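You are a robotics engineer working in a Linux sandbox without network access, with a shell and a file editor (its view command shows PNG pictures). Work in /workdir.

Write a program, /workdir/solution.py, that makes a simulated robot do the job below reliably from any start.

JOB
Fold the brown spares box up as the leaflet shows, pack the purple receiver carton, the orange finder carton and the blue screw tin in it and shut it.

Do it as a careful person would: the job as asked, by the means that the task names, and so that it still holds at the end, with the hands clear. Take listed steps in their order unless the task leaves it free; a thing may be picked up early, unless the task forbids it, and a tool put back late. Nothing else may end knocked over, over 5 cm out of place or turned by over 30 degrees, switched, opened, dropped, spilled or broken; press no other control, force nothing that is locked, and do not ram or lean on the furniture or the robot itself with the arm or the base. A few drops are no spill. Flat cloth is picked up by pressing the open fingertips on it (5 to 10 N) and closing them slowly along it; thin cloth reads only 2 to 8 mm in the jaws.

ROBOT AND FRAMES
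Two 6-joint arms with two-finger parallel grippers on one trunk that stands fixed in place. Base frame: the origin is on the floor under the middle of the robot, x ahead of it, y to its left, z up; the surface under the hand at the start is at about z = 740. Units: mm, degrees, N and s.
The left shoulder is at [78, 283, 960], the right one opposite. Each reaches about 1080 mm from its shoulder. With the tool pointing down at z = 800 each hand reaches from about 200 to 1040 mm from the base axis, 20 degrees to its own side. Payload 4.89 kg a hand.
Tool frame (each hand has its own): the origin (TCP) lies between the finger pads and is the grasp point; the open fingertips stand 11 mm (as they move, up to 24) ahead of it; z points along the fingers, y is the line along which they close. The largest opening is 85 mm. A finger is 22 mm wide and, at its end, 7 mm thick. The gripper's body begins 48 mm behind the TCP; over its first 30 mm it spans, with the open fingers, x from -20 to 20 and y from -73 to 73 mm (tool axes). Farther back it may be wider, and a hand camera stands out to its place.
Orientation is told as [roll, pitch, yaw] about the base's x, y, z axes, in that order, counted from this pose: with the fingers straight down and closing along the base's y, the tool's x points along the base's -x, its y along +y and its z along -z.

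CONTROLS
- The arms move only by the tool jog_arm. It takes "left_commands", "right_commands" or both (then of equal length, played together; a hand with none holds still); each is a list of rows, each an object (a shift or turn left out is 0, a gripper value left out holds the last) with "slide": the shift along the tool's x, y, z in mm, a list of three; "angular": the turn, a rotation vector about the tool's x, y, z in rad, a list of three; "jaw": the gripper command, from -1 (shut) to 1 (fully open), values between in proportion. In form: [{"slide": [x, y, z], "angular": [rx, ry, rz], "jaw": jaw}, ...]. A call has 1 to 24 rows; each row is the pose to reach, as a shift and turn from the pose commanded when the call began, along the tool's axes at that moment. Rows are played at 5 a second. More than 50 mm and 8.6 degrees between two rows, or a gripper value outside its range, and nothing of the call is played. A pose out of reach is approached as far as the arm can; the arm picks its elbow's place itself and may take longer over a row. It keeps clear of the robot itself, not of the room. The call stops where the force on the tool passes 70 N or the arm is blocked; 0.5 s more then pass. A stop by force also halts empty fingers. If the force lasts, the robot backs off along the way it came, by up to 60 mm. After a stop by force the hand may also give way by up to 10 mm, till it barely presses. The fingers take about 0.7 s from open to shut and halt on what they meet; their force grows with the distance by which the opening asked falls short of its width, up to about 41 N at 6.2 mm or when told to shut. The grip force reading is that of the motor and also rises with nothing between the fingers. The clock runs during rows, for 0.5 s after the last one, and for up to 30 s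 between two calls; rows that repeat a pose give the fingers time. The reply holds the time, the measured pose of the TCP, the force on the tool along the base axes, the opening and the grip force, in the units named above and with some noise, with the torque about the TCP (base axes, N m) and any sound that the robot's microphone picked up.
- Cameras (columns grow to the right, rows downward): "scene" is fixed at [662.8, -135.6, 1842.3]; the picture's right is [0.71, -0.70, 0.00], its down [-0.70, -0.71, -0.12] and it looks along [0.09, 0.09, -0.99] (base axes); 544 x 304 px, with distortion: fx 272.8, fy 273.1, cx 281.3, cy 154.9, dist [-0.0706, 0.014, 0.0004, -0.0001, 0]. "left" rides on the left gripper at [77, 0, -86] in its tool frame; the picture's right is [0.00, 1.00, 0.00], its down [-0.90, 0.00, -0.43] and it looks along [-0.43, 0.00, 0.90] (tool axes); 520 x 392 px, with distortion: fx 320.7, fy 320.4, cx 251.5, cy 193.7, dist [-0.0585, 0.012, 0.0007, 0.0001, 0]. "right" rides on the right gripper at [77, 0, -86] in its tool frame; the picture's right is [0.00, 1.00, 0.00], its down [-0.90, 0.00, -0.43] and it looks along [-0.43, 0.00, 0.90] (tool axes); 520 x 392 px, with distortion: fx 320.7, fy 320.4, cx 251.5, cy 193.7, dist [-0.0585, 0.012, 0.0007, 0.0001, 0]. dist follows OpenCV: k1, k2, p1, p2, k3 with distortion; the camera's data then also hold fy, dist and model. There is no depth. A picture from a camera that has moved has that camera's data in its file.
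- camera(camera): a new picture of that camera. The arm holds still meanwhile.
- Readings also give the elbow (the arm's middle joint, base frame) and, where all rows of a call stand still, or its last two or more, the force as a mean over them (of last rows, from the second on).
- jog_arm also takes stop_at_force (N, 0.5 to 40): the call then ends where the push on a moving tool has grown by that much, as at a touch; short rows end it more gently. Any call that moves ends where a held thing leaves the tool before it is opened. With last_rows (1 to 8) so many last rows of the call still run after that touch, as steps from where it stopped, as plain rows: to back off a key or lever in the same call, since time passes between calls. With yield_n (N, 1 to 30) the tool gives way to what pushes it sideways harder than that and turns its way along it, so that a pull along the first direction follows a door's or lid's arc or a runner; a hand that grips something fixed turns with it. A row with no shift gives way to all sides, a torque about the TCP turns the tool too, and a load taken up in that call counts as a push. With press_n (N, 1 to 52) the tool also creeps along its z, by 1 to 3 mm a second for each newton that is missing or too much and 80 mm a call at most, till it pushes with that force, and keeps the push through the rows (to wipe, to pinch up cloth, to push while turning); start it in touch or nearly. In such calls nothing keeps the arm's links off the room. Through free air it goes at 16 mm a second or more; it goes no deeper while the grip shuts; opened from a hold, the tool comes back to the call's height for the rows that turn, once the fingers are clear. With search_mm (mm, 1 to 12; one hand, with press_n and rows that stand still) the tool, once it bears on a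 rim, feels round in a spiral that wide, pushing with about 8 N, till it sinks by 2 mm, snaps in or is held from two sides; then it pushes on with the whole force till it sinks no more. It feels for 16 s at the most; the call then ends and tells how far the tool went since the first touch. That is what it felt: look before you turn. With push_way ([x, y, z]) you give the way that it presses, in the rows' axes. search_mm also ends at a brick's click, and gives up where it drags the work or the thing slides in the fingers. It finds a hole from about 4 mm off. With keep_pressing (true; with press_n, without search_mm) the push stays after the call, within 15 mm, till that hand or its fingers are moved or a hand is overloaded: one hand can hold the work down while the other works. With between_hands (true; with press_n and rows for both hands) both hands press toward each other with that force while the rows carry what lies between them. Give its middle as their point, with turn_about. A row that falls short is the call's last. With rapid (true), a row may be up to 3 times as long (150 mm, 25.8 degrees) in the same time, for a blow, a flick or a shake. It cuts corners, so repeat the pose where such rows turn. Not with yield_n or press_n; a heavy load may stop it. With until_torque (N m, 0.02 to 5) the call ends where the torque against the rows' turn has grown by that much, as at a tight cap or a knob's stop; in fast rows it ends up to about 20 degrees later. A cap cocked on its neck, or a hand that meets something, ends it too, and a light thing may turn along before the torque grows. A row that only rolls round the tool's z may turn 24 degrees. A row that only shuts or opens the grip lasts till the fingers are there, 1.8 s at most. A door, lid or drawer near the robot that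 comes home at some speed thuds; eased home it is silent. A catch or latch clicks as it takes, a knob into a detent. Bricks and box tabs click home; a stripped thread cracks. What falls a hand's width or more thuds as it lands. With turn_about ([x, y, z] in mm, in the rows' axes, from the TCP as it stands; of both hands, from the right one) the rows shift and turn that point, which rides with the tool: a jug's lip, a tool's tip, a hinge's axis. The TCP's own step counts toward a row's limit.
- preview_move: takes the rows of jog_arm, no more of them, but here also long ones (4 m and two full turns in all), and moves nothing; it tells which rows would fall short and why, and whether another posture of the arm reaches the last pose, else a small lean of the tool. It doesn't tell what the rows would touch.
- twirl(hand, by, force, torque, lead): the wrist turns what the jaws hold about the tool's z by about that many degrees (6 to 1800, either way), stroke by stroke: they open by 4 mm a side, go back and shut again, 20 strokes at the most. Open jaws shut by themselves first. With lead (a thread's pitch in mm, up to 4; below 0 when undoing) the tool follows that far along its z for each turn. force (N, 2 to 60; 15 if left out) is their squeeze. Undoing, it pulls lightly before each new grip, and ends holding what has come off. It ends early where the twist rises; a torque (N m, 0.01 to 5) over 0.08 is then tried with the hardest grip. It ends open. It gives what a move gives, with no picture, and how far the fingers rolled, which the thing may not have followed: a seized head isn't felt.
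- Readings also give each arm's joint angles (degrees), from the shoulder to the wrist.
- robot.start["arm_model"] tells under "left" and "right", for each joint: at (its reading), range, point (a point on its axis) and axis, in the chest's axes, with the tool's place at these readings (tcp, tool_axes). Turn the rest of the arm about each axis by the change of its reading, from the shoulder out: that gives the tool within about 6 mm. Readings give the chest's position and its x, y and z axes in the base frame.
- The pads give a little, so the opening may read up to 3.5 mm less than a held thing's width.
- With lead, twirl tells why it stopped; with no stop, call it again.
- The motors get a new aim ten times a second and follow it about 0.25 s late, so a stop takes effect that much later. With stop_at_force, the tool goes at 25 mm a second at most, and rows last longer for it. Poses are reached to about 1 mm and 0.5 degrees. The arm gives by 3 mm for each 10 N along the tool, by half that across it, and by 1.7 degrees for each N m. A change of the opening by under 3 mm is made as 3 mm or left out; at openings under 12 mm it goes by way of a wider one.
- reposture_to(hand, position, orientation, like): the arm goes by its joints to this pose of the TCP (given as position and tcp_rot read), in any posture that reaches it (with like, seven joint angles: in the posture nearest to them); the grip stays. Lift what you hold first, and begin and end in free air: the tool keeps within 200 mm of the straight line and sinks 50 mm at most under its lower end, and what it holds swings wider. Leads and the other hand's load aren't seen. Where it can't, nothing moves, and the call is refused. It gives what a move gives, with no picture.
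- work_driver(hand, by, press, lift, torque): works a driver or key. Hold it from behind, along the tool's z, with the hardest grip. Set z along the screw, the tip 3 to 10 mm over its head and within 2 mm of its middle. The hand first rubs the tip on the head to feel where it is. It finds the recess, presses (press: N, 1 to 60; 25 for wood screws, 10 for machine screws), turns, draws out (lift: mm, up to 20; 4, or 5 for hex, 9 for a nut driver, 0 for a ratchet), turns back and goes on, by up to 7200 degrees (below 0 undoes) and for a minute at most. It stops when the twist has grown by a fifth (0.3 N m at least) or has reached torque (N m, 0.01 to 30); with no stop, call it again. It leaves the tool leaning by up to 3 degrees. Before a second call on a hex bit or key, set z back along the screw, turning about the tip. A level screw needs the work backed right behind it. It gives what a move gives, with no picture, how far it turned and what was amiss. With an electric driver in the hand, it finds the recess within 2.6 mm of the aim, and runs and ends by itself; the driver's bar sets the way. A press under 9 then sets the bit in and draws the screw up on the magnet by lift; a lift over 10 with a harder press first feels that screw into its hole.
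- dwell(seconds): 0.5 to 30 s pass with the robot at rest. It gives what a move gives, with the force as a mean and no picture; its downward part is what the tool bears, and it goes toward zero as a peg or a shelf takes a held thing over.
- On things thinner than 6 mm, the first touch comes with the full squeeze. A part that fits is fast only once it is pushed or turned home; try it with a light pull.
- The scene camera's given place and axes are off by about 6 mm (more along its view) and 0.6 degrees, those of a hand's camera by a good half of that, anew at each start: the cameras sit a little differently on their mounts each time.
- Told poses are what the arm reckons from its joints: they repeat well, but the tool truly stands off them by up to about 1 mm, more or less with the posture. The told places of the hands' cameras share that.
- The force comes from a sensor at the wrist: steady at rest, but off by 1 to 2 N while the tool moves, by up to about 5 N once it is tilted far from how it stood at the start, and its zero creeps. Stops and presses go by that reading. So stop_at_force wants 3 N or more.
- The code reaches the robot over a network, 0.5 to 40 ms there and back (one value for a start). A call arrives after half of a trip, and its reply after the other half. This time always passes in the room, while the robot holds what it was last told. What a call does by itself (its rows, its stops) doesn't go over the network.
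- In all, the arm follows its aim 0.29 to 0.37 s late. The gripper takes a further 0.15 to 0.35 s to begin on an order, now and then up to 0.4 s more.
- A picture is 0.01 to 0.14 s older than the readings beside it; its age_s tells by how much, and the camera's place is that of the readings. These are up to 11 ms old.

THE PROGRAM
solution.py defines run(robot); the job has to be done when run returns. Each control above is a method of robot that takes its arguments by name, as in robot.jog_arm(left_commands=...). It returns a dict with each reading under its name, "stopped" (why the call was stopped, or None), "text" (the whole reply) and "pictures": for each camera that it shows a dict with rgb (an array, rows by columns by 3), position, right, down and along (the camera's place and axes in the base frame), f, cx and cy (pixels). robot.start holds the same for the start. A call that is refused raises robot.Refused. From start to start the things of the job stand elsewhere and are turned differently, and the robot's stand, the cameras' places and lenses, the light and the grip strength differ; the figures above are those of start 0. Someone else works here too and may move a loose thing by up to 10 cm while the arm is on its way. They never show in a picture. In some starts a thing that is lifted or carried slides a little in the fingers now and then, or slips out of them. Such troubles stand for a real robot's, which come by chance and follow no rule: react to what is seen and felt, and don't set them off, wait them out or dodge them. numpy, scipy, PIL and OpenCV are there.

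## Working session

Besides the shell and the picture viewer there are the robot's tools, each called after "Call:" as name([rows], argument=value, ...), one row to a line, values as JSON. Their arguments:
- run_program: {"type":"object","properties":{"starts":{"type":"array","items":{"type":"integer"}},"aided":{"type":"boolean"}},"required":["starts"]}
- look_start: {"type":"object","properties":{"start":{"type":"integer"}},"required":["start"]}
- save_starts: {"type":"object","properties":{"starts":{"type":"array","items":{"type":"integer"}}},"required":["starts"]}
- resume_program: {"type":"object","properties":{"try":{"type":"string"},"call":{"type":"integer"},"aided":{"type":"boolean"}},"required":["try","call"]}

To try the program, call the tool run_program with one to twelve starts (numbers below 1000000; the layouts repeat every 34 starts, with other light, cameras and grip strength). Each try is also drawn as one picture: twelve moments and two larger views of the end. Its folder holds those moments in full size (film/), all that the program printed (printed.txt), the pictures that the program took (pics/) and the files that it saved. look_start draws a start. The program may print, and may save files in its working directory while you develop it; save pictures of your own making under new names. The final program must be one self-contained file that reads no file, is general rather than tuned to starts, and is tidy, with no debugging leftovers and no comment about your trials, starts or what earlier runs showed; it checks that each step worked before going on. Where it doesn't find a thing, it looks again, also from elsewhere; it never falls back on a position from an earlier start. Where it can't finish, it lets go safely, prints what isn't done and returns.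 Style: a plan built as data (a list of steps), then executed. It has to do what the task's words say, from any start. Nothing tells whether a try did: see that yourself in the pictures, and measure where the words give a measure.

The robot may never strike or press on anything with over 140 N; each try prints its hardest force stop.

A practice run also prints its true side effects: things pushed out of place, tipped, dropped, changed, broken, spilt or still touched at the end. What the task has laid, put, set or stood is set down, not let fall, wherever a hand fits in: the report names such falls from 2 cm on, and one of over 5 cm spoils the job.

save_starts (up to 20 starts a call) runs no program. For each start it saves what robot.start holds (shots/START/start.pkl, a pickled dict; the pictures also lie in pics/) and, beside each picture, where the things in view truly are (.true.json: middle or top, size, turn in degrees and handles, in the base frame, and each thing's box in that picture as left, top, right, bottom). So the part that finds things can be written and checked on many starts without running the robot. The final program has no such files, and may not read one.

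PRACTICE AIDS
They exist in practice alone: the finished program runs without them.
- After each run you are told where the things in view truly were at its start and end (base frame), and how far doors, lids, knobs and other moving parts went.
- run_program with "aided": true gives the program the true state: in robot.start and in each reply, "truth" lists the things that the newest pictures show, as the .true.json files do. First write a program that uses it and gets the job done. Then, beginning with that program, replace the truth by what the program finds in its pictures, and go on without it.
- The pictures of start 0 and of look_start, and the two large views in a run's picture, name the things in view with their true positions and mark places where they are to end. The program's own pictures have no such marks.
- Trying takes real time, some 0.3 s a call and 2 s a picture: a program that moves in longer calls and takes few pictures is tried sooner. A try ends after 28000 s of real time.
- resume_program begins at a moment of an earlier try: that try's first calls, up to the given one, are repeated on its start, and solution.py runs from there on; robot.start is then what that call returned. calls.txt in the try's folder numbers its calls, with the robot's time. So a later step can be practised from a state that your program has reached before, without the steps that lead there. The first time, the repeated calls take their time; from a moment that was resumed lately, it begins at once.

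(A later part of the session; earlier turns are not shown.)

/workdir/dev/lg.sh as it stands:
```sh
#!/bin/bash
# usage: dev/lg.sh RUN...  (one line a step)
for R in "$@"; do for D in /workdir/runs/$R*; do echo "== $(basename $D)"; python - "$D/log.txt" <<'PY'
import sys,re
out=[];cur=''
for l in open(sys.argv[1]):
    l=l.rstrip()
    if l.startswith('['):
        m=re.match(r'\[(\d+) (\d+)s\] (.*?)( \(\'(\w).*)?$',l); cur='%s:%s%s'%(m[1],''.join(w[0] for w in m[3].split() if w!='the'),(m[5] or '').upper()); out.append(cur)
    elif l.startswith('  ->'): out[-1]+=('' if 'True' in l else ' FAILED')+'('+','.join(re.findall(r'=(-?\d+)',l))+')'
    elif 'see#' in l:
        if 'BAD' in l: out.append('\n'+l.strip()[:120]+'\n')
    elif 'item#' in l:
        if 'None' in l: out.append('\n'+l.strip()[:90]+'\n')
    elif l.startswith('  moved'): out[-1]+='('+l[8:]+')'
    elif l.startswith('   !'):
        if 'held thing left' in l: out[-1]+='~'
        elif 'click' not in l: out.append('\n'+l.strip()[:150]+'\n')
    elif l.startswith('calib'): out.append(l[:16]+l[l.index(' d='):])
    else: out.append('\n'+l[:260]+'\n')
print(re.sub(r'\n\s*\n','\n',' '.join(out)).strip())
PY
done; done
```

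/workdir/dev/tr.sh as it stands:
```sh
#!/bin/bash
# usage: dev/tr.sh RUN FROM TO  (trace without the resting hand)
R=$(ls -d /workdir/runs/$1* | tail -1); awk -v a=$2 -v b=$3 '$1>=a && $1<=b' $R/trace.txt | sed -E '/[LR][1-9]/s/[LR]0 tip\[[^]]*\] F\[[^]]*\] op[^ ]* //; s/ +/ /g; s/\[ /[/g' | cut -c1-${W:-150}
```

Call:
run_program(starts=[187,191,198,199,203,178], aided=true)

```text
start 187: the program ran to its end; ended at 898 s after 393 calls; force stops 0; side effects: none; picture: runs/074_start187/film.png
truly, at the start (base frame, mm): brown spares box middle [567.0, -7.0, 741.0], turned -96.0 degrees; purple receiver carton middle [360.0, -171.0, 749.0], turned -146.0 degrees; brown spares box inside top [569.0, -8.0, 743.0], turned -96.0 degrees; orange finder carton middle [396.0, 151.0, 749.0], turned 80.0 degrees; blue screw tin middle [962.0, -152.0, 749.0], turned -30.0 degrees; leaflet middle [770.0, 295.0, 873.0], turned -13.0 degrees; brown spares box left back ear middle [678.0, 92.0, 741.0], turned to 0.0 degrees (shut 90.0, open 0.0); brown spares box left side middle [579.0, 103.0, 741.0], turned to 0.0 degrees (shut 90.0, open 0.0); brown spares box right lid wing middle [755.0, -128.0, 741.0], turned to 0.0 degrees (shut 90.0, open 0.0); brown spares box right back ear middle [656.0, -128.0, 741.0], turned to 0.0 degrees (shut 90.0, open 0.0); brown spares box left lid wing middle [776.0, 72.0, 741.0], turned to 0.0 degrees (shut 90.0, open 0.0); brown spares box left front ear middle [477.0, 113.0, 741.0], turned to -0.0 degrees (shut 90.0, open 0.0); brown spares box back wall middle [668.0, -18.0, 741.0], turned to -0.0 degrees (shut 90.0, open 0.0); brown spares box right side middle [556.0, -118.0, 741.0], turned to 0.0 degrees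 (shut 90.0, open 0.0); brown spares box lid middle [763.0, -28.0, 741.0], turned to 0.0 degrees (shut 90.0, open 0.0); brown spares box front wall middle [467.0, 3.0, 741.0], turned to -0.0 degrees (shut 90.0, open 0.0)
truly, at the end (base frame, mm): brown spares box middle [528.0, 12.0, 741.0], turned -109.0 degrees; purple receiver carton middle [504.0, 63.0, 752.0], turned -124.0 degrees; orange finder carton middle [470.0, -21.0, 752.0], turned 84.0 degrees; brown spares box right lid wing middle [505.0, -64.0, 779.0], turned to 96.8 degrees (shut 90.0, open 0.0); brown spares box right side middle [500.0, -70.0, 766.0], turned to 89.7 degrees (shut 90.0, open 0.0); brown spares box wall top middle [459.0, 36.0, 789.0], turned to 93.8 degrees (shut 90.0, open 0.0); brown spares box lid flap middle [467.0, 34.0, 784.0], turned to 90.5 degrees (shut 90.0, open 0.0); brown spares box lid middle [536.0, 10.0, 797.0], turned to 87.4 degrees (shut 90.0, open 0.0); brown spares box front wall middle [456.0, 38.0, 766.0], turned to 89.4 degrees (shut 90.0, open 0.0); brown spares box inner wall middle [462.0, 35.0, 765.0], turned to 85.3 degrees (shut 90.0, open 0.0); brown spares box left lid wing middle [557.0, 87.0, 779.0], turned to 96.9 degrees (shut 90.0, open 0.0); brown spares box right back ear middle [578.0, -68.0, 766.0], turned to 89.4 degrees (shut 90.0, open 0.0); brown spares box left side middle [557.0, 94.0, 766.0], turned to 89.9 degrees (shut 90.0, open 0.0); brown spares box back wall middle [602.0, -13.0, 766.0], turned to 86.9 degrees (shut 90.0, open 0.0); brown spares box left back ear middle [617.0, 44.0, 765.0], turned to 89.4 degrees (shut 90.0, open 0.0); leaflet middle [770.0, 295.0, 873.0], turned -13.0 degrees
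truly, parts that move: brown spares box left back ear turns from 90 (shut) to 0 (open) degrees: 0 at the start, -68.2 to 156.6 on the way, 89.4 at the end; brown spares box left side turns from 90 (shut) to 0 (open) degrees: 0 at the start, 0 to 157.5 on the way, 89.9 at the end; brown spares box right lid wing turns from 90 (shut) to 0 (open) degrees: 0 at the start, 0 to 165.4 on the way, 96.8 at the end; brown spares box right back ear turns from 90 (shut) to 0 (open) degrees: 0 at the start, -68.1 to 157.3 on the way, 89.4 at the end; brown spares box left lid wing turns from 90 (shut) to 0 (open) degrees: 0 at the start, 0 to 164.5 on the way, 96.9 at the end; brown spares box left front ear turns from 90 (shut) to 0 (open) degrees: -0 at the start, -68.3 to 166.2 on the way, 89.6 at the end; brown spares box back wall turns from 90 (shut) to 0 (open) degrees: -0 at the start, -0.1 to 90.5 on the way, 86.9 at the end; brown spares box right side turns from 90 (shut) to 0 (open) degrees: 0 at the start, 0 to 157.5 on the way, 89.7 at the end

start 191: the program ran to its end; ended at 990 s after 424 calls; force stops 0; side effects: none; picture: runs/074_start191/film.png
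truly, at the start (base frame, mm): brown spares box middle [584.0, 44.0, 741.0], turned -111.0 degrees; purple receiver carton middle [349.0, 50.0, 749.0], turned -108.0 degrees; brown spares box inside top [586.0, 43.0, 743.0], turned -111.0 degrees; orange finder carton middle [349.0, 232.0, 749.0], turned -46.0 degrees; blue screw tin middle [982.0, -77.0, 749.0], turned 150.0 degrees; leaflet middle [611.0, 355.0, 873.0], turned -3.0 degrees; brown spares box left front ear middle [527.0, 183.0, 741.0], turned to -0.0 degrees (shut 90.0, open 0.0); brown spares box right back ear middle [639.0, -95.0, 741.0], turned to 0.0 degrees (shut 90.0, open 0.0); brown spares box left side middle [623.0, 148.0, 741.0], turned to 0.0 degrees (shut 90.0, open 0.0); brown spares box right side middle [546.0, -60.0, 741.0], turned to 0.0 degrees (shut 90.0, open 0.0); brown spares box right lid wing middle [736.0, -120.0, 741.0], turned to 0.0 degrees (shut 90.0, open 0.0); brown spares box front wall middle [490.0, 79.0, 741.0], turned to -0.0 degrees (shut 90.0, open 0.0); brown spares box wall top middle [464.0, 89.0, 741.0], turned to -0.0 degrees (shut 90.0, open 0.0); brown spares box inner wall middle [439.0, 98.0, 741.0], turned to 0.0 degrees (shut 90.0, open 0.0); brown spares box left back ear middle [717.0, 112.0, 741.0], turned to 0.0 degrees (shut 90.0, open 0.0); brown spares box right front ear middle [450.0, -23.0, 741.0], turned to -0.0 degrees (shut 90.0, open 0.0)
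truly, at the end (base frame, mm): brown spares box middle [578.0, -20.0, 741.0], turned -67.0 degrees; brown spares box inside top [579.0, -19.0, 743.0], turned -67.0 degrees; brown spares box left lid wing middle [551.0, 55.0, 770.0], turned to 97.9 degrees (shut 90.0, open 0.0); brown spares box left side middle [544.0, 60.0, 766.0], turned to 89.3 degrees (shut 90.0, open 0.0); brown spares box wall top middle [510.0, -49.0, 790.0], turned to 83.0 degrees (shut 90.0, open 0.0); brown spares box lid middle [584.0, -17.0, 788.0], turned to 93.3 degrees (shut 90.0, open 0.0); brown spares box lid flap middle [518.0, -46.0, 768.0], turned to 86.3 degrees (shut 90.0, open 0.0); brown spares box inner wall middle [514.0, -47.0, 767.0], turned to 96.1 degrees (shut 90.0, open 0.0); brown spares box front wall middle [507.0, -50.0, 766.0], turned to 89.4 degrees (shut 90.0, open 0.0); brown spares box left back ear middle [622.0, 64.0, 766.0], turned to 89.4 degrees (shut 90.0, open 0.0); brown spares box back wall middle [649.0, 10.0, 766.0], turned to 87.4 degrees (shut 90.0, open 0.0); brown spares box right side middle [612.0, -100.0, 766.0], turned to 89.6 degrees (shut 90.0, open 0.0); leaflet middle [611.0, 355.0, 873.0], turned -3.0 degrees
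truly, parts that move: brown spares box left front ear turns from 90 (shut) to 0 (open) degrees: -0 at the start, -66.1 to 163.7 on the way, 89.6 at the end; brown spares box right back ear turns from 90 (shut) to 0 (open) degrees: 0 at the start, -65.6 to 156.9 on the way, 89.4 at the end; brown spares box left side turns from 90 (shut) to 0 (open) degrees: 0 at the start, 0 to 156.9 on the way, 89.3 at the end; brown spares box right side turns from 90 (shut) to 0 (open) degrees: 0 at the start, 0 to 156.7 on the way, 89.6 at the end; brown spares box right lid wing turns from 90 (shut) to 0 (open) degrees: 0 at the start, 0 to 164.2 on the way, 96.8 at the end; brown spares box front wall turns from 90 (shut) to 0 (open) degrees: -0 at the start, -0 to 91.5 on the way, 89.4 at the end; brown spares box wall top turns from 90 (shut) to 0 (open) degrees: -0 at the start, -0 to 97.2 on the way, 83 at the end; brown spares box inner wall turns from 90 (shut) to 0 (open) degrees: 0 at the start, 0 to 109.3 on the way, 96.1 at the end

start 198: the program ran to its end; ended at 979 s after 418 calls; force stops 0; side effects: none; picture: runs/074_start198/film.png
truly, at the start (base frame, mm): brown spares box middle [620.0, -1.0, 741.0], turned -83.0 degrees; purple receiver carton middle [435.0, 187.0, 749.0], turned -128.0 degrees; brown spares box inside top [622.0, -1.0, 743.0], turned -83.0 degrees; orange finder carton middle [449.0, -153.0, 749.0], turned 100.0 degrees; blue screw tin middle [981.0, -128.0, 749.0], turned 171.0 degrees; brown spares box left front ear middle [505.0, 97.0, 741.0], turned to -0.0 degrees (shut 90.0, open 0.0); brown spares box left side middle [607.0, 109.0, 741.0], turned to 0.0 degrees (shut 90.0, open 0.0); brown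 spares box right side middle [634.0, -111.0, 741.0], turned to 0.0 degrees (shut 90.0, open 0.0); brown spares box right back ear middle [733.0, -98.0, 741.0], turned to 0.0 degrees (shut 90.0, open 0.0); leaflet middle [775.0, 274.0, 873.0], turned 2.0 degrees; brown spares box left back ear middle [706.0, 121.0, 741.0], turned to 0.0 degrees (shut 90.0, open 0.0); brown spares box front wall middle [520.0, -13.0, 741.0], turned to -0.0 degrees (shut 90.0, open 0.0); brown spares box wall top middle [493.0, -16.0, 741.0], turned to -0.0 degrees (shut 90.0, open 0.0); brown spares box right front ear middle [532.0, -123.0, 741.0], turned to -0.0 degrees (shut 90.0, open 0.0); brown spares box inner wall middle [466.0, -19.0, 741.0], turned to 0.0 degrees (shut 90.0, open 0.0); brown spares box right lid wing middle [830.0, -76.0, 741.0], turned to 0.0 degrees (shut 90.0, open 0.0)
truly, at the end (base frame, mm): brown spares box middle [611.0, -25.0, 741.0], turned -113.0 degrees; blue screw tin middle [650.0, -40.0, 752.0], turned -100.0 degrees; brown spares box right lid wing middle [584.0, -100.0, 770.0], turned to 96.5 degrees (shut 90.0, open 0.0); brown spares box right side middle [577.0, -104.0, 766.0], turned to 89.5 degrees (shut 90.0, open 0.0); brown spares box wall top middle [544.0, 4.0, 790.0], turned to 86.6 degrees (shut 90.0, open 0.0); brown spares box lid middle [618.0, -28.0, 788.0], turned to 93.6 degrees (shut 90.0, open 0.0); brown spares box lid flap middle [551.0, 1.0, 767.0], turned to 86.1 degrees (shut 90.0, open 0.0); brown spares box inner wall middle [547.0, 3.0, 766.0], turned to 92.6 degrees (shut 90.0, open 0.0); brown spares box front wall middle [541.0, 6.0, 766.0], turned to 89.4 degrees (shut 90.0, open 0.0); brown spares box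 right back ear middle [655.0, -109.0, 766.0], turned to 89.4 degrees (shut 90.0, open 0.0); brown spares box back wall middle [683.0, -56.0, 766.0], turned to 87.5 degrees (shut 90.0, open 0.0); brown spares box left lid wing middle [647.0, 47.0, 770.0], turned to 97.3 degrees (shut 90.0, open 0.0); brown spares box left side middle [645.0, 55.0, 766.0], turned to 89.6 degrees (shut 90.0, open 0.0); brown spares box left back ear middle [702.0, 1.0, 766.0], turned to 89.4 degrees (shut 90.0, open 0.0); leaflet middle [775.0, 275.0, 873.0], turned 2.0 degrees
truly, parts that move: brown spares box left front ear turns from 90 (shut) to 0 (open) degrees: -0 at the start, -61.7 to 161.7 on the way, 89.6 at the end; brown spares box left side turns from 90 (shut) to 0 (open) degrees: 0 at the start, 0 to 155.5 on the way, 89.6 at the end; brown spares box right side turns from 90 (shut) to 0 (open) degrees: 0 at the start, 0 to 157.2 on the way, 89.5 at the end; brown spares box right back ear turns from 90 (shut) to 0 (open) degrees: 0 at the start, -67.2 to 158.9 on the way, 89.4 at the end; brown spares box left back ear turns from 90 (shut) to 0 (open) degrees: 0 at the start, -61.6 to 158.8 on the way, 89.4 at the end; brown spares box front wall turns from 90 (shut) to 0 (open) degrees: -0 at the start, -0.1 to 93.5 on the way, 89.4 at the end; brown spares box wall top turns from 90 (shut) to 0 (open) degrees: -0 at the start, -0 to 97.3 on the way, 86.6 at the end; brown spares box right front ear turns from 90 (shut) to 0 (open) degrees: -0 at the start, -67.2 to 158.3 on the way, 89.6 at the end

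start 199: the program ran to its end; ended at 980 s after 409 calls; force stops 0; side effects: none; picture: runs/074_start199/film.png
truly, at the start (base frame, mm): brown spares box middle [633.0, -54.0, 741.0], turned -124.0 degrees; purple receiver carton middle [419.0, 75.0, 749.0], turned -147.0 degrees; brown spares box inside top [634.0, -55.0, 743.0], turned -124.0 degrees; orange finder carton middle [469.0, -194.0, 749.0], turned -105.0 degrees; blue screw tin middle [1020.0, -167.0, 749.0], turned -179.0 degrees; leaflet middle [608.0, 278.0, 873.0], turned 5.0 degrees; brown spares box left front ear middle [609.0, 95.0, 741.0], turned to -0.0 degrees (shut 90.0, open 0.0); brown spares box left side middle [695.0, 38.0, 741.0], turned to 0.0 degrees (shut 90.0, open 0.0); brown spares box wall top middle [527.0, 17.0, 741.0], turned to -0.0 degrees (shut 90.0, open 0.0); brown spares box front wall middle [549.0, 2.0, 741.0], turned to -0.0 degrees (shut 90.0, open 0.0); brown spares box inner wall middle [504.0, 32.0, 741.0], turned to 0.0 degrees (shut 90.0, open 0.0); brown spares box right back ear middle [655.0, -202.0, 741.0], turned to 0.0 degrees (shut 90.0, open 0.0); brown spares box right lid wing middle [743.0, -248.0, 741.0], turned to 0.0 degrees (shut 90.0, open 0.0); brown spares box right side middle [572.0, -146.0, 741.0], turned to 0.0 degrees (shut 90.0, open 0.0); brown spares box left back ear middle [778.0, -18.0, 741.0], turned to 0.0 degrees (shut 90.0, open 0.0); brown spares box right front ear middle [486.0, -89.0, 741.0], turned to -0.0 degrees (shut 90.0, open 0.0)
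truly, at the end (base frame, mm): brown spares box middle [598.0, -76.0, 741.0], turned -110.0 degrees; purple receiver carton middle [598.0, -37.0, 752.0], turned -110.0 degrees; brown spares box inside top [600.0, -77.0, 743.0], turned -110.0 degrees; orange finder carton middle [574.0, -108.0, 752.0], turned -110.0 degrees; brown spares box wall top middle [529.0, -51.0, 790.0], turned to 87.8 degrees (shut 90.0, open 0.0); brown spares box right lid wing middle [575.0, -153.0, 770.0], turned to 97.5 degrees (shut 90.0, open 0.0); brown spares box right side middle [568.0, -158.0, 766.0], turned to 89.5 degrees (shut 90.0, open 0.0); brown spares box lid middle [605.0, -79.0, 788.0], turned to 93.4 degrees (shut 90.0, open 0.0); brown spares box lid flap middle [537.0, -54.0, 768.0], turned to 86.2 degrees (shut 90.0, open 0.0); brown spares box inner wall middle [533.0, -52.0, 766.0], turned to 91.4 degrees (shut 90.0, open 0.0); brown spares box front wall middle [526.0, -50.0, 766.0], turned to 89.4 degrees (shut 90.0, open 0.0); leaflet middle [608.0, 278.0, 873.0], turned 5.0 degrees; brown spares box right back ear middle [647.0, -158.0, 766.0], turned to 89.4 degrees (shut 90.0, open 0.0); brown spares box back wall middle [671.0, -103.0, 766.0], turned to 87.5 degrees (shut 90.0, open 0.0); brown spares box left lid wing middle [630.0, -3.0, 770.0], turned to 97.1 degrees (shut 90.0, open 0.0); brown spares box left side middle [628.0, 5.0, 766.0], turned to 89.8 degrees (shut 90.0, open 0.0)
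truly, parts that move: brown spares box left front ear turns from 90 (shut) to 0 (open) degrees: -0 at the start, -66 to 164.7 on the way, 89.6 at the end; brown spares box left side turns from 90 (shut) to 0 (open) degrees: 0 at the start, 0 to 156.8 on the way, 89.8 at the end; brown spares box wall top turns from 90 (shut) to 0 (open) degrees: -0 at the start, -0 to 97.6 on the way, 87.8 at the end; brown spares box front wall turns from 90 (shut) to 0 (open) degrees: -0 at the start, -0 to 92.3 on the way, 89.4 at the end; brown spares box inner wall turns from 90 (shut) to 0 (open) degrees: 0 at the start, 0 to 107.2 on the way, 91.4 at the end; brown spares box right back ear turns from 90 (shut) to 0 (open) degrees: 0 at the start, -62.2 to 158.7 on the way, 89.4 at the end; brown spares box right lid wing turns from 90 (shut) to 0 (open) degrees: 0 at the start, 0 to 165.6 on the way, 97.5 at the end; brown spares box right side turns from 90 (shut) to 0 (open) degrees: 0 at the start, 0 to 155.6 on the way, 89.5 at the end

start 203: the program ran to its end; ended at 939 s after 407 calls; force stops 0; side effects: none; picture: runs/074_start203/film.png
truly, at the start (base frame, mm): brown spares box middle [622.0, -78.0, 741.0], turned -120.0 degrees; purple receiver carton middle [367.0, 28.0, 749.0], turned 129.0 degrees; brown spares box inside top [623.0, -78.0, 743.0], turned -120.0 degrees; orange finder carton middle [278.0, 25.0, 749.0], turned -62.0 degrees; blue screw tin middle [960.0, -123.0, 749.0], turned -119.0 degrees; brown spares box left front ear middle [589.0, 70.0, 741.0], turned to -0.0 degrees (shut 90.0, open 0.0); brown spares box inner wall middle [488.0, 1.0, 741.0], turned to 0.0 degrees (shut 90.0, open 0.0); brown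 spares box wall top middle [511.0, -13.0, 741.0], turned to -0.0 degrees (shut 90.0, open 0.0); brown spares box front wall middle [535.0, -27.0, 741.0], turned to -0.0 degrees (shut 90.0, open 0.0); brown spares box left side middle [677.0, 18.0, 741.0], turned to -0.0 degrees (shut 90.0, open 0.0); brown spares box right back ear middle [653.0, -223.0, 741.0], turned to 0.0 degrees (shut 90.0, open 0.0); leaflet middle [779.0, 315.0, 873.0], turned 4.0 degrees; brown spares box right side middle [566.0, -173.0, 741.0], turned to 0.0 degrees (shut 90.0, open 0.0); brown spares box right lid wing middle [743.0, -265.0, 741.0], turned to 0.0 degrees (shut 90.0, open 0.0); brown spares box right front ear middle [477.0, -121.0, 741.0], turned to -0.0 degrees (shut 90.0, open 0.0); brown spares box left back ear middle [764.0, -33.0, 741.0], turned to 0.0 degrees (shut 90.0, open 0.0)
truly, at the end (base frame, mm): brown spares box middle [585.0, -15.0, 741.0], turned -119.0 degrees; purple receiver carton middle [591.0, 20.0, 752.0], turned 61.0 degrees; brown spares box inside top [587.0, -16.0, 743.0], turned -119.0 degrees; blue screw tin middle [623.0, -35.0, 752.0], turned -29.0 degrees; brown spares box wall top middle [521.0, 21.0, 790.0], turned to 90.0 degrees (shut 90.0, open 0.0); brown spares box right lid wing middle [550.0, -87.0, 770.0], turned to 96.9 degrees (shut 90.0, open 0.0); brown spares box right side middle [543.0, -90.0, 766.0], turned to 89.8 degrees (shut 90.0, open 0.0); brown spares box lid middle [592.0, -18.0, 788.0], turned to 93.7 degrees (shut 90.0, open 0.0); brown spares box lid flap middle [529.0, 17.0, 767.0], turned to 86.0 degrees (shut 90.0, open 0.0); brown spares box inner wall middle [525.0, 19.0, 766.0], turned to 89.1 degrees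 (shut 90.0, open 0.0); brown spares box front wall middle [518.0, 23.0, 766.0], turned to 89.4 degrees (shut 90.0, open 0.0); brown spares box right back ear middle [620.0, -103.0, 766.0], turned to 89.4 degrees (shut 90.0, open 0.0); brown spares box back wall middle [653.0, -53.0, 766.0], turned to 87.5 degrees (shut 90.0, open 0.0); brown spares box left lid wing middle [628.0, 52.0, 770.0], turned to 96.7 degrees (shut 90.0, open 0.0); brown spares box left side middle [628.0, 60.0, 766.0], turned to 89.8 degrees (shut 90.0, open 0.0); brown spares box left back ear middle [679.0, 1.0, 766.0], turned to 89.4 degrees (shut 90.0, open 0.0)
truly, parts that move: brown spares box left front ear turns from 90 (shut) to 0 (open) degrees: -0 at the start, -68.1 to 156.7 on the way, 89.6 at the end; brown spares box inner wall turns from 90 (shut) to 0 (open) degrees: 0 at the start, 0 to 108.1 on the way, 89.1 at the end; brown spares box wall top turns from 90 (shut) to 0 (open) degrees: -0 at the start, -0 to 97.1 on the way, 90 at the end; brown spares box front wall turns from 90 (shut) to 0 (open) degrees: -0 at the start, -0 to 92.5 on the way, 89.4 at the end; brown spares box left side turns from 90 (shut) to 0 (open) degrees: -0 at the start, -0 to 157.5 on the way, 89.8 at the end; brown spares box right back ear turns from 90 (shut) to 0 (open) degrees: 0 at the start, -62.5 to 166 on the way, 89.4 at the end; brown spares box right side turns from 90 (shut) to 0 (open) degrees: 0 at the start, 0 to 155.8 on the way, 89.8 at the end; brown spares box right lid wing turns from 90 (shut) to 0 (open) degrees: 0 at the start, 0 to 164.4 on the way, 96.9 at the end

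start 178: the program ran to its end; ended at 1013 s after 432 calls; force stops 0; side effects: none; picture: runs/074_start178/film.png
truly, at the start (base frame, mm): brown spares box middle [829.0, 34.0, 741.0], turned 6.0 degrees; purple receiver carton middle [1037.0, 354.0, 749.0], turned -177.0 degrees; brown spares box inside top [829.0, 36.0, 743.0], turned 6.0 degrees; orange finder carton middle [744.0, 450.0, 749.0], turned -155.0 degrees; blue screw tin middle [780.0, -303.0, 749.0], turned -125.0 degrees; brown spares box lid flap middle [801.0, 320.0, 741.0], turned to 0.0 degrees (shut 90.0, open 0.0); brown spares box left lid wing middle [710.0, 223.0, 741.0], turned to 0.0 degrees (shut 90.0, open 0.0); brown spares box left front ear middle [729.0, -78.0, 741.0], turned to -0.0 degrees (shut 90.0, open 0.0); brown spares box lid middle [810.0, 230.0, 741.0], turned to 0.0 degrees (shut 90.0, open 0.0); brown spares box left side middle [719.0, 24.0, 741.0], turned to 0.0 degrees (shut 90.0, open 0.0); brown spares box left back ear middle [710.0, 123.0, 741.0], turned to 0.0 degrees (shut 90.0, open 0.0); brown spares box inner wall middle [845.0, -120.0, 741.0], turned to 0.0 degrees (shut 90.0, open 0.0); brown spares box wall top middle [842.0, -93.0, 741.0], turned to -0.0 degrees (shut 90.0, open 0.0); brown spares box front wall middle [839.0, -66.0, 741.0], turned to -0.0 degrees (shut 90.0, open 0.0); brown spares box right lid wing middle [910.0, 243.0, 741.0], turned to 0.0 degrees (shut 90.0, open 0.0); brown spares box back wall middle [820.0, 135.0, 741.0], turned to -0.0 degrees (shut 90.0, open 0.0)
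truly, at the end (base frame, mm): brown spares box inside top [773.0, 65.0, 743.0], turned 6.0 degrees; brown spares box left lid wing middle [693.0, 60.0, 770.0], turned to 96.0 degrees (shut 90.0, open 0.0); brown spares box left side middle [687.0, 55.0, 766.0], turned to 89.9 degrees (shut 90.0, open 0.0); brown spares box wall top middle [780.0, -10.0, 789.0], turned to 91.2 degrees (shut 90.0, open 0.0); brown spares box lid middle [772.0, 70.0, 788.0], turned to 93.7 degrees (shut 90.0, open 0.0); brown spares box lid flap middle [780.0, -2.0, 767.0], turned to 85.9 degrees (shut 90.0, open 0.0); brown spares box inner wall middle [780.0, -6.0, 766.0], turned to 88.0 degrees (shut 90.0, open 0.0); brown spares box front wall middle [781.0, -13.0, 766.0], turned to 89.4 degrees (shut 90.0, open 0.0); brown spares box back wall middle [765.0, 141.0, 766.0], turned to 87.5 degrees (shut 90.0, open 0.0); brown spares box right side middle [859.0, 72.0, 766.0], turned to 89.7 degrees (shut 90.0, open 0.0)
truly, parts that move: brown spares box lid flap turns from 90 (shut) to 0 (open) degrees: 0 at the start, 0 to 109.9 on the way, 85.9 at the end; brown spares box left lid wing turns from 90 (shut) to 0 (open) degrees: 0 at the start, 0 to 162.8 on the way, 96 at the end; brown spares box left front ear turns from 90 (shut) to 0 (open) degrees: -0 at the start, -60.1 to 165.2 on the way, 89.6 at the end; brown spares box lid turns from 90 (shut) to 0 (open) degrees: 0 at the start, -0.3 to 93.7 on the way, 93.7 at the end; brown spares box left side turns from 90 (shut) to 0 (open) degrees: 0 at the start, 0 to 155 on the way, 89.9 at the end; brown spares box left back ear turns from 90 (shut) to 0 (open) degrees: 0 at the start, -60 to 162.7 on the way, 89.4 at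 the end; brown spares box inner wall turns from 90 (shut) to 0 (open) degrees: 0 at the start, 0 to 109 on the way, 88 at the end; brown spares box wall top turns from 90 (shut) to 0 (open) degrees: -0 at the start, -0 to 97 on the way, 91.2 at the end
```

```bash
cd /workdir; dev/lg.sh 074
```

```text
== 074_start178
calibrated True  d=(1.2 -0.8 -0.3) 38:flsuR(93,-33,-33) 60:m(-88 90 -30) 74:frsuL(93,-36,-36) 97:trbeiL(84,84) 103:tlbeiL(83,84) 120:tlfeiR(84,84) 137:trfeiR(84,87) 154:sfwuR(52,40,19) 178:riwiR~(90,82,97) 202:pthL(89,91,88) 218:m(31 -60 30) 228:fbwuL(40,1) 245:frwuL(98) 260:ffuL(58) 285:flwuR(96) 311:sboifL(0,38) 327:pprcL() 343:pofcL 
item#39 orange None true [814.  56. 752.] 5 tilt 0
item#40 orange None true [814.  56. 752.] 5 tilt 0
() 367:pbstR 
pack the blue screw tin: the fingers come down on the blue screw tin
item#43 blue s None true [ 843. -329.  749.] -126 tilt 0
item#44 blue s None true [ 843. -329.  749.] -126 tilt 0
 FAILED() 383:pbstR() 397:slL(88,94,86,96,98) 
The box is folded, packed and shut.
end: 432 calls 1013s cpu 51s back=88 flap=86 front=89 inner=88 lbe=89 lfe=90 ls=90 lw=96 lid=94 rbe=89 rfe=90 rs=90 rw=98 top=91
== 074_start187
calibrated True  d=(0.1 1.5 -0.1) 32:frsuR(94,-38,-38) 54:flsuL(94,-39,-39) 80:tlbeiL(80,87) 86:tlfeiL(84,85) 92:trbeiR(80,87) 108:trfeiR(81,87) 124:sfwuL(52,44,19) 149:riwiL~(90,81,98) 172:pthR(89,91,89) 187:fbwuL(43,1) 202:flwuL(97) 218:frwuR(98) 244:m(-0 1 -375) 256:ffuR(58) 279:sboifR(0,40) 296:pprcR() 310:pofcR() 324:pbstR() 340:slR 
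see#40 r NO d=(1.6 34.4 -1.1) back 39/32 0.3s BAD
see#41 r ok d=(0.5 9.7 -0.1) 0.4s BAD
 FAILED(34,-2,58,97,98) 352:slR 
shut the lid: the holding hand does not meet the box where it should
 FAILED(34,-2,58,97,98) 359:slR(87,87,90,97,97) 
The box is folded, packed and shut.
end: 393 calls 898s cpu 54s back=87 flap=90 front=89 inner=85 lbe=89 lfe=90 ls=90 lw=97 lid=87 rbe=89 rfe=90 rs=90 rw=97 top=94
== 074_start191
see#1 l ok d=(4.7 8.0 0.5) 0.2s BAD
 calibrated True  d=(-0.1 1.1 0.1) 33:frsuR(94,-37,-37) 55:flsuR(94,-37,-37) 81:tlbeiR(80,87) 87:trbeiR(80,87) 104:trfeiR(89,85) 120:m(-2 -61 -330) 133:tlfeiL(87,85) 147:sfwuL 
see#22 l ok d=(2.2 -0.1 -0.1) front 72/52 top 8/47 inner 6/19 lbe 86/79 1.4s BAD
(52,47,19) 173:riwiL~~~(89,87,92) 211:pthR(89,90,89) 226:fbwuR(42,1) 242:flwuL(99) 268:frwuR(97) 294:m(-0 -2 15) 306:ffuL(57) 329:sboifL(0,40) 345:pprcL() 359:pofcR() 374:pbstR() 390:slL(87,93,86,98,97) 
The box is folded, packed and shut.
end: 424 calls 990s cpu 53s back=87 flap=86 front=89 inner=96 lbe=89 lfe=90 ls=89 lw=98 lid=93 rbe=89 rfe=90 rs=90 rw=97 top=83
== 074_start198
calibrated True  d=(-1.1 -0.4 0.1) 31:frsuR(94,-38,-38) 53:m(60 -89 -330) 68:flsuL(93,-34,-34) 92:tlbeiL(81,87) 98:tlfeiL(82,87) 115:trfeiR(80,87) 132:trbeiR(81,87) 148:sfwuR 
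see#22 r ok d=(-1.4 0.2 0.1) front 52/53 top 51/39 inner 8/19 1.4s BAD
(53,39,19) 174:riwiR~~~(89,83,96) 201:pthL(89,91,88) 217:fbwuR(42,1) 232:m(-61 61 -60) 248:frwuR(97) 271:flwuL(98) 298:ffuR(58) 323:sboifR(0,40) 340:pprcR() 354:pofcR() 368:pbstR() 384:slR(88,94,86,97,96) 
The box is folded, packed and shut.
end: 418 calls 979s cpu 54s back=88 flap=86 front=89 inner=93 lbe=89 lfe=90 ls=90 lw=97 lid=94 rbe=89 rfe=90 rs=90 rw=96 top=87
== 074_start199
calibrated True  d=(-0.3 -1.2 0.3) 34:flsuL(94,-37,-37) 58:frsuR(93,-35,-35) 83:trfeiR(79,86) 89:tlbeiL(81,87) 105:trbeiR(81,87) 122:m(-2 -28 -330) 136:tlfeiL(84,85) 150:sfwuL(52,43,18) 175:riwiL~~(90,81,98) 200:pthR(89,90,89) 215:fbwuL(42,1) 230:flwuL(98) 247:frwuR(98) 273:m(-30 1 -15) 286:ffuR(58) 308:sboifR(0,40) 325:pprcR() 339:pofcL() 355:pbstR() 373:slR(88,93,86,97,98) 
The box is folded, packed and shut.
end: 409 calls 980s cpu 67s back=88 flap=86 front=89 inner=91 lbe=89 lfe=90 ls=90 lw=97 lid=93 rbe=89 rfe=90 rs=90 rw=98 top=88
== 074_start203
see#1 l ok d=(6.5 0.2 0.1) 0.1s BAD
 calibrated True  d=(-0.5 -1.2 -0.3) 34:frsuR(93,-35,-35) 56:flsuL(94,-38,-38) 82:tlfeiL(80,87) 88:trfeiR(84,87) 104:trbeiR(85,85) 110:tlbeiL(83,87) 127:sfwuL(52,43,19) 152:riwiL(89,84,95) 176:pthR(89,90,89) 191:fbwuL(42,1) 206:ffuR(59) 231:m(-31 61 -360) 245:frwuR(98) 268:flwuL(97) 294:sboifR(0,40) 310:pprcR~ 
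pack the purple receiver carton: the right hand was stopped on its way (stopped in row 6 (right hand): the held thing left the tool; the commanded pose is now the measured one)
item#36 purple None true [384.  28. 749.] 124 tilt 0
item#37 purple None true [384.  28. 749.] 124 tilt 0
 FAILED() 329:pprcR() 343:pofcR() 357:pbstR() 373:slR(88,94,86,97,97) 
The box is folded, packed and shut.
end: 407 calls 939s cpu 51s back=88 flap=86 front=89 inner=89 lbe=89 lfe=90 ls=90 lw=97 lid=94 rbe=89 rfe=90 rs=90 rw=97 top=90
```

```bash
cd /workdir; W=220 dev/tr.sh 074_start187 336 393; sed -n '/pack the purple/,$p' runs/074_start187/log.txt | cut -c1-200
```

```text
336 786s R4 tip[-0.1 42.4 9.8] F[0.8 -1.5 1.6] op56.8/0 
337 788s R4 tip[-0.2 42.4 84.6] F[0.4 -0.2 -0.7] op56.8/0 
338 790s R7 tip[-37.8 20.9 265. ] F[0.5 -0.6 0.4] op0.0/34 
339 791s R1 tip[-37.6 21. 264.7] F[0.4 -0.5 0.3] op0.0/34 
341 794s L12 tip[0.9 -64.5 90.8] F[-2.3 -0.7 -0.2] op0.0/34 
342 797s L10 tip[0.6 -63.9 59.1] F[-2.1 -1.2 0.7] op0.0/34 stop_=4.0 STOP 
343 799s L8 tip[0.1 -63.7 41.3] F[-1.6 1.3 7.9] op0.0/32 press=20 front=90 tilt=19
344 800s L3 tip[-0.1 -64.5 31.2] F[-1.4 -0.2 2.3] op0.0/34 press=20 keep_=True back=32 front=89 lbe=85 lid=-3 rbe=84 tilt=0 top=84
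345 801s R1 tip[-36.5 31. 294.2] F[1.3 -1.4 -0.4] op0.0/34 inner=94 top=85
346 802s R1 tip[-36.5 31. 294.3] F[1.2 -1.5 -0.3] op0.0/34 inner=91 lid=-2 tilt=3 top=88
348 804s R2 tip[-36.8 30.9 364.9] F[0.5 -0.7 -0.1] op0.0/34 back=33 inner=89 tilt=4 top=90
349 805s R1 tip[-36.7 30.9 365. ] F[0.6 -0.6 -0.3] op0.0/33 tilt=3
351 807s L4 tip[-0.4 -38.4 47.5] F[-1.1 -0.5 -0.3] op0.0/34 back=34 tilt=0
352 808s L1 tip[-0.2 -37.8 89.8] F[-1.2 -0.7 -0.1] op0.0/34 
353 808s L1 tip[-0.1 -64.6 89.8] F[-1.7 -1. 0. ] op0.0/34 
354 811s L10 tip[0. -64.2 53. ] F[-0.7 -0.5 0.1] op0.0/33 stop_=4.0 
355 813s L4 tip[0. -64.1 52.9] F[-0.8 -0.6 0.4] op13.9/0 
356 815s L5 tip[0.2 -114.4 102.2] F[-1.5 -1.1 -0.2] op13.9/0 
357 817s R6 tip[98.3 27.1 232.2] F[-0.2 1.3 -0.7] op0.0/33 
358 818s R1 tip[98.2 26.8 232.1] F[-0.4 1.1 -0.4] op0.0/34 
360 822s L1 tip[-0.4 -64.7 89.2] F[-1.7 -1.3 0.4] op0.0/34 
361 824s L10 tip[-0.3 -64.8 58.8] F[-1.9 -0.9 0.9] op0.0/32 stop_=4.0 STOP 
362 826s L8 tip[-0.1 -64. 58.4] F[-2.4 -0.1 17.1] op0.0/32 press=20 front=90 inner=88 top=91
363 828s L3 tip[-0.2 -64.4 58.4] F[-2. 0.7 20.1] op0.0/32 press=20 keep_=True inner=87 top=92
364 830s R6 tip[-36. 30.7 295.6] F[0.9 -0.8 -0.3] op0.0/34 rs=90
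365 831s R1 tip[-36.3 30.7 296. ] F[0.8 -0.5 -0.2] op0.0/34 rbe=85
367 836s R21 tip[-0.3 265.5 155.5] F[-0.3 -0.5 0.2] op0.0/34 inner=86 top=93
368 841s R23 tip[-0.6 -2.2 123.4] F[0.9 0.3 0.6] op0.0/32 inner=85 lid=49 top=94
369 843s L4 tip[1.1 -65.1 65.3] F[-2. -0.8 -0.5] op0.0/34 front=89
370 844s L3 tip[-0.8 -126.4 76.2] F[-1.1 -0.6 0.3] op0.0/34 back=90
371 846s R4 tip[-0.3 -19.6 86.7] F[-1. -0.1 1.5] op0.0/32 lid=69
372 849s L13 tip[-0.6 -103.1 119.7] F[-1.6 -1. -0.1] op34.0/0 
373 850s L4 tip[-0.8 -63.9 94.6] F[-1.2 -1.9 0.3] op34.0/0 flap=64 lid=70
374 853s R4 tip[-1.3 100.3 84.2] F[0. -1.3 0.3] op0.0/34 back=89 lbe=90 rbe=90
375 855s R2 tip[-1.1 101.5 34.2] F[0.8 -1. 0.9] op0.0/33 lid=71
376 856s R3 tip[-1.6 86.7 34.4] F[-0.1 0.8 0.1] op0.0/32 
377 857s L2 tip[-0.9 -59.3 93.8] F[-0.3 -2.2 1.5] op34.0/0 back=88 flap=75 lid=70
378 858s L3 tip[-0.5 -53. 92.2] F[-2.2 -2.8 0.8] op38.3/1 flap=89 lid=71 rbe=89
379 859s L3 tip[-0.6 -44.9 91.6] F[-1.9 -4.4 1.5] op42.9/1 back=87 flap=103 lbe=89 lid=72
380 861s L3 tip[-0.6 -43.2 87.2] F[-1.1 -4.7 1.5] op42.9/2 flap=108 lid=74
381 862s L3 tip[-0.5 -44.2 78.5] F[-0.9 -3.2 1.3] op42.2/1 flap=107 lid=77
382 863s L3 tip[-0.3 -44.1 72.2] F[-1.9 -4.4 1.4] op42.9/2 lid=79
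383 866s L5 tip[-0.6 -41.4 65. ] F[-0.1 -6.5 3.1] op42.2/4 stop_=9 back=86 flap=109 lid=83
384 867s L3 tip[-0.5 -45.7 63.5] F[0.1 0.1 1.6] op54.5/1 flap=92 lid=82
385 869s L5 tip[-0.1 -44.9 61.5] F[0.7 -1.2 1.9] op54.8/0 stop_=12 STOP back=87 flap=91 lid=87
386 881s L0 tip[0. -44.6 61.6] F[0.7 -1.4 1.8] op54.8/0 R0 tip[-1.1 86.8 34.5] F[0.9 -1. 0. ] op0.0/34 secon=12 flap=90
387 883s L4 tip[0. -48.9 110.9] F[-0.2 -0.8 0.6] op54.5/0 
388 885s R7 tip[-0.9 107.1 104.4] F[0.4 -1. -0.4] op0.0/34 
389 890s L0 tip[0.2 -48.7 110.9] F[0. -0.8 0.7] op54.5/0 R0 tip[-0.8 107.1 104.2] F[0.2 -0.9 -0.5] op0.0/34 secon=5 
390 894s L17 tip[-140.4 -171.7 199.3] F[0.8 -0.1 0.2] op54.5/0 rw=97
391 897s R8 tip[118.5 -65.7 211.9] F[-1. 1.7 -1.8] op0.0/34 
392 898s R1 tip[118.6 -65.7 211.8] F[-0.9 1.5 -1.4] op0.0/33 
[296 706s] pack the purple receiver carton ('right', (0, 1, 1), None)
  item#34 purple 360 -170 30 true [ 360. -171.  749.] -146 tilt 0
  see#35 r ok d=(-0.5 1.1 0.0) top 90/83 inner 87/96 0.3s 
  item#35 purple 567 33 70 true [568.  33. 752.] -110 tilt 0
  -> True 
[310 730s] pack the orange finder carton ('right', (0, 1, 1), None)
  item#36 orange 400 152 80 true [396. 151. 749.] 80 tilt 0
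  see#37 r ok d=(-0.3 1.6 -0.1) top 89/83 inner 87/96 0.3s 
  item#37 orange 546 -35 60 true [545. -35. 752.] 70 tilt 0
  -> True 
[324 753s] pack the blue screw tin ('right', (12, 1, -1), None)
  item#38 blue s 960 -152 0 true [ 962. -152.  749.] -30 tilt 0
  see#39 r ok d=(-0.6 0.7 -0.1) inner 87/96 0.3s 
  item#39 blue s 612 -20 0 true [611. -18. 752.] 70 tilt 0
  -> True 
[340 791s] shut the lid ('right', (0, 1), ((0, -72.5, 51), 45, 270, 1))
  see#40 r NO d=(1.6 34.4 -1.1) back 39/32 0.3s BAD
  see#41 r ok d=(0.5 9.7 -0.1) 0.4s BAD
  -> False back=34 lid=-2 flap=58 lw=97 rw=98
[352 808s] shut the lid ('right', (0, 1), ((0, -72.5, 51), 45, 270, 1))
shut the lid: the holding hand does not meet the box where it should
  see#42 r ok d=(1.1 1.0 0.0) back 31/34 lid -2/-2 rw 90/98 2.5s 
  -> False back=34 lid=-2 flap=58 lw=97 rw=98
[359 818s] shut the lid ('right', (0, 1), ((0, -72.5, 51), 45, 270, 1))
  see#43 r ok d=(0.4 0.9 -0.4) top 86/92 0.4s 
  see#44 r ok d=(-0.7 1.0 -0.3) top 86/94 back 87/87 lid 87/87 rw 90/97 lw 90/97 2.6s 
  -> True back=87 lid=87 flap=90 lw=97 rw=97
The box is folded, packed and shut.
end: 393 calls 898s cpu 54s back=87 flap=90 front=89 inner=85 lbe=89 lfe=90 ls=90 lw=97 lid=87 rbe=89 rfe=90 rs=90 rw=97 top=94
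```

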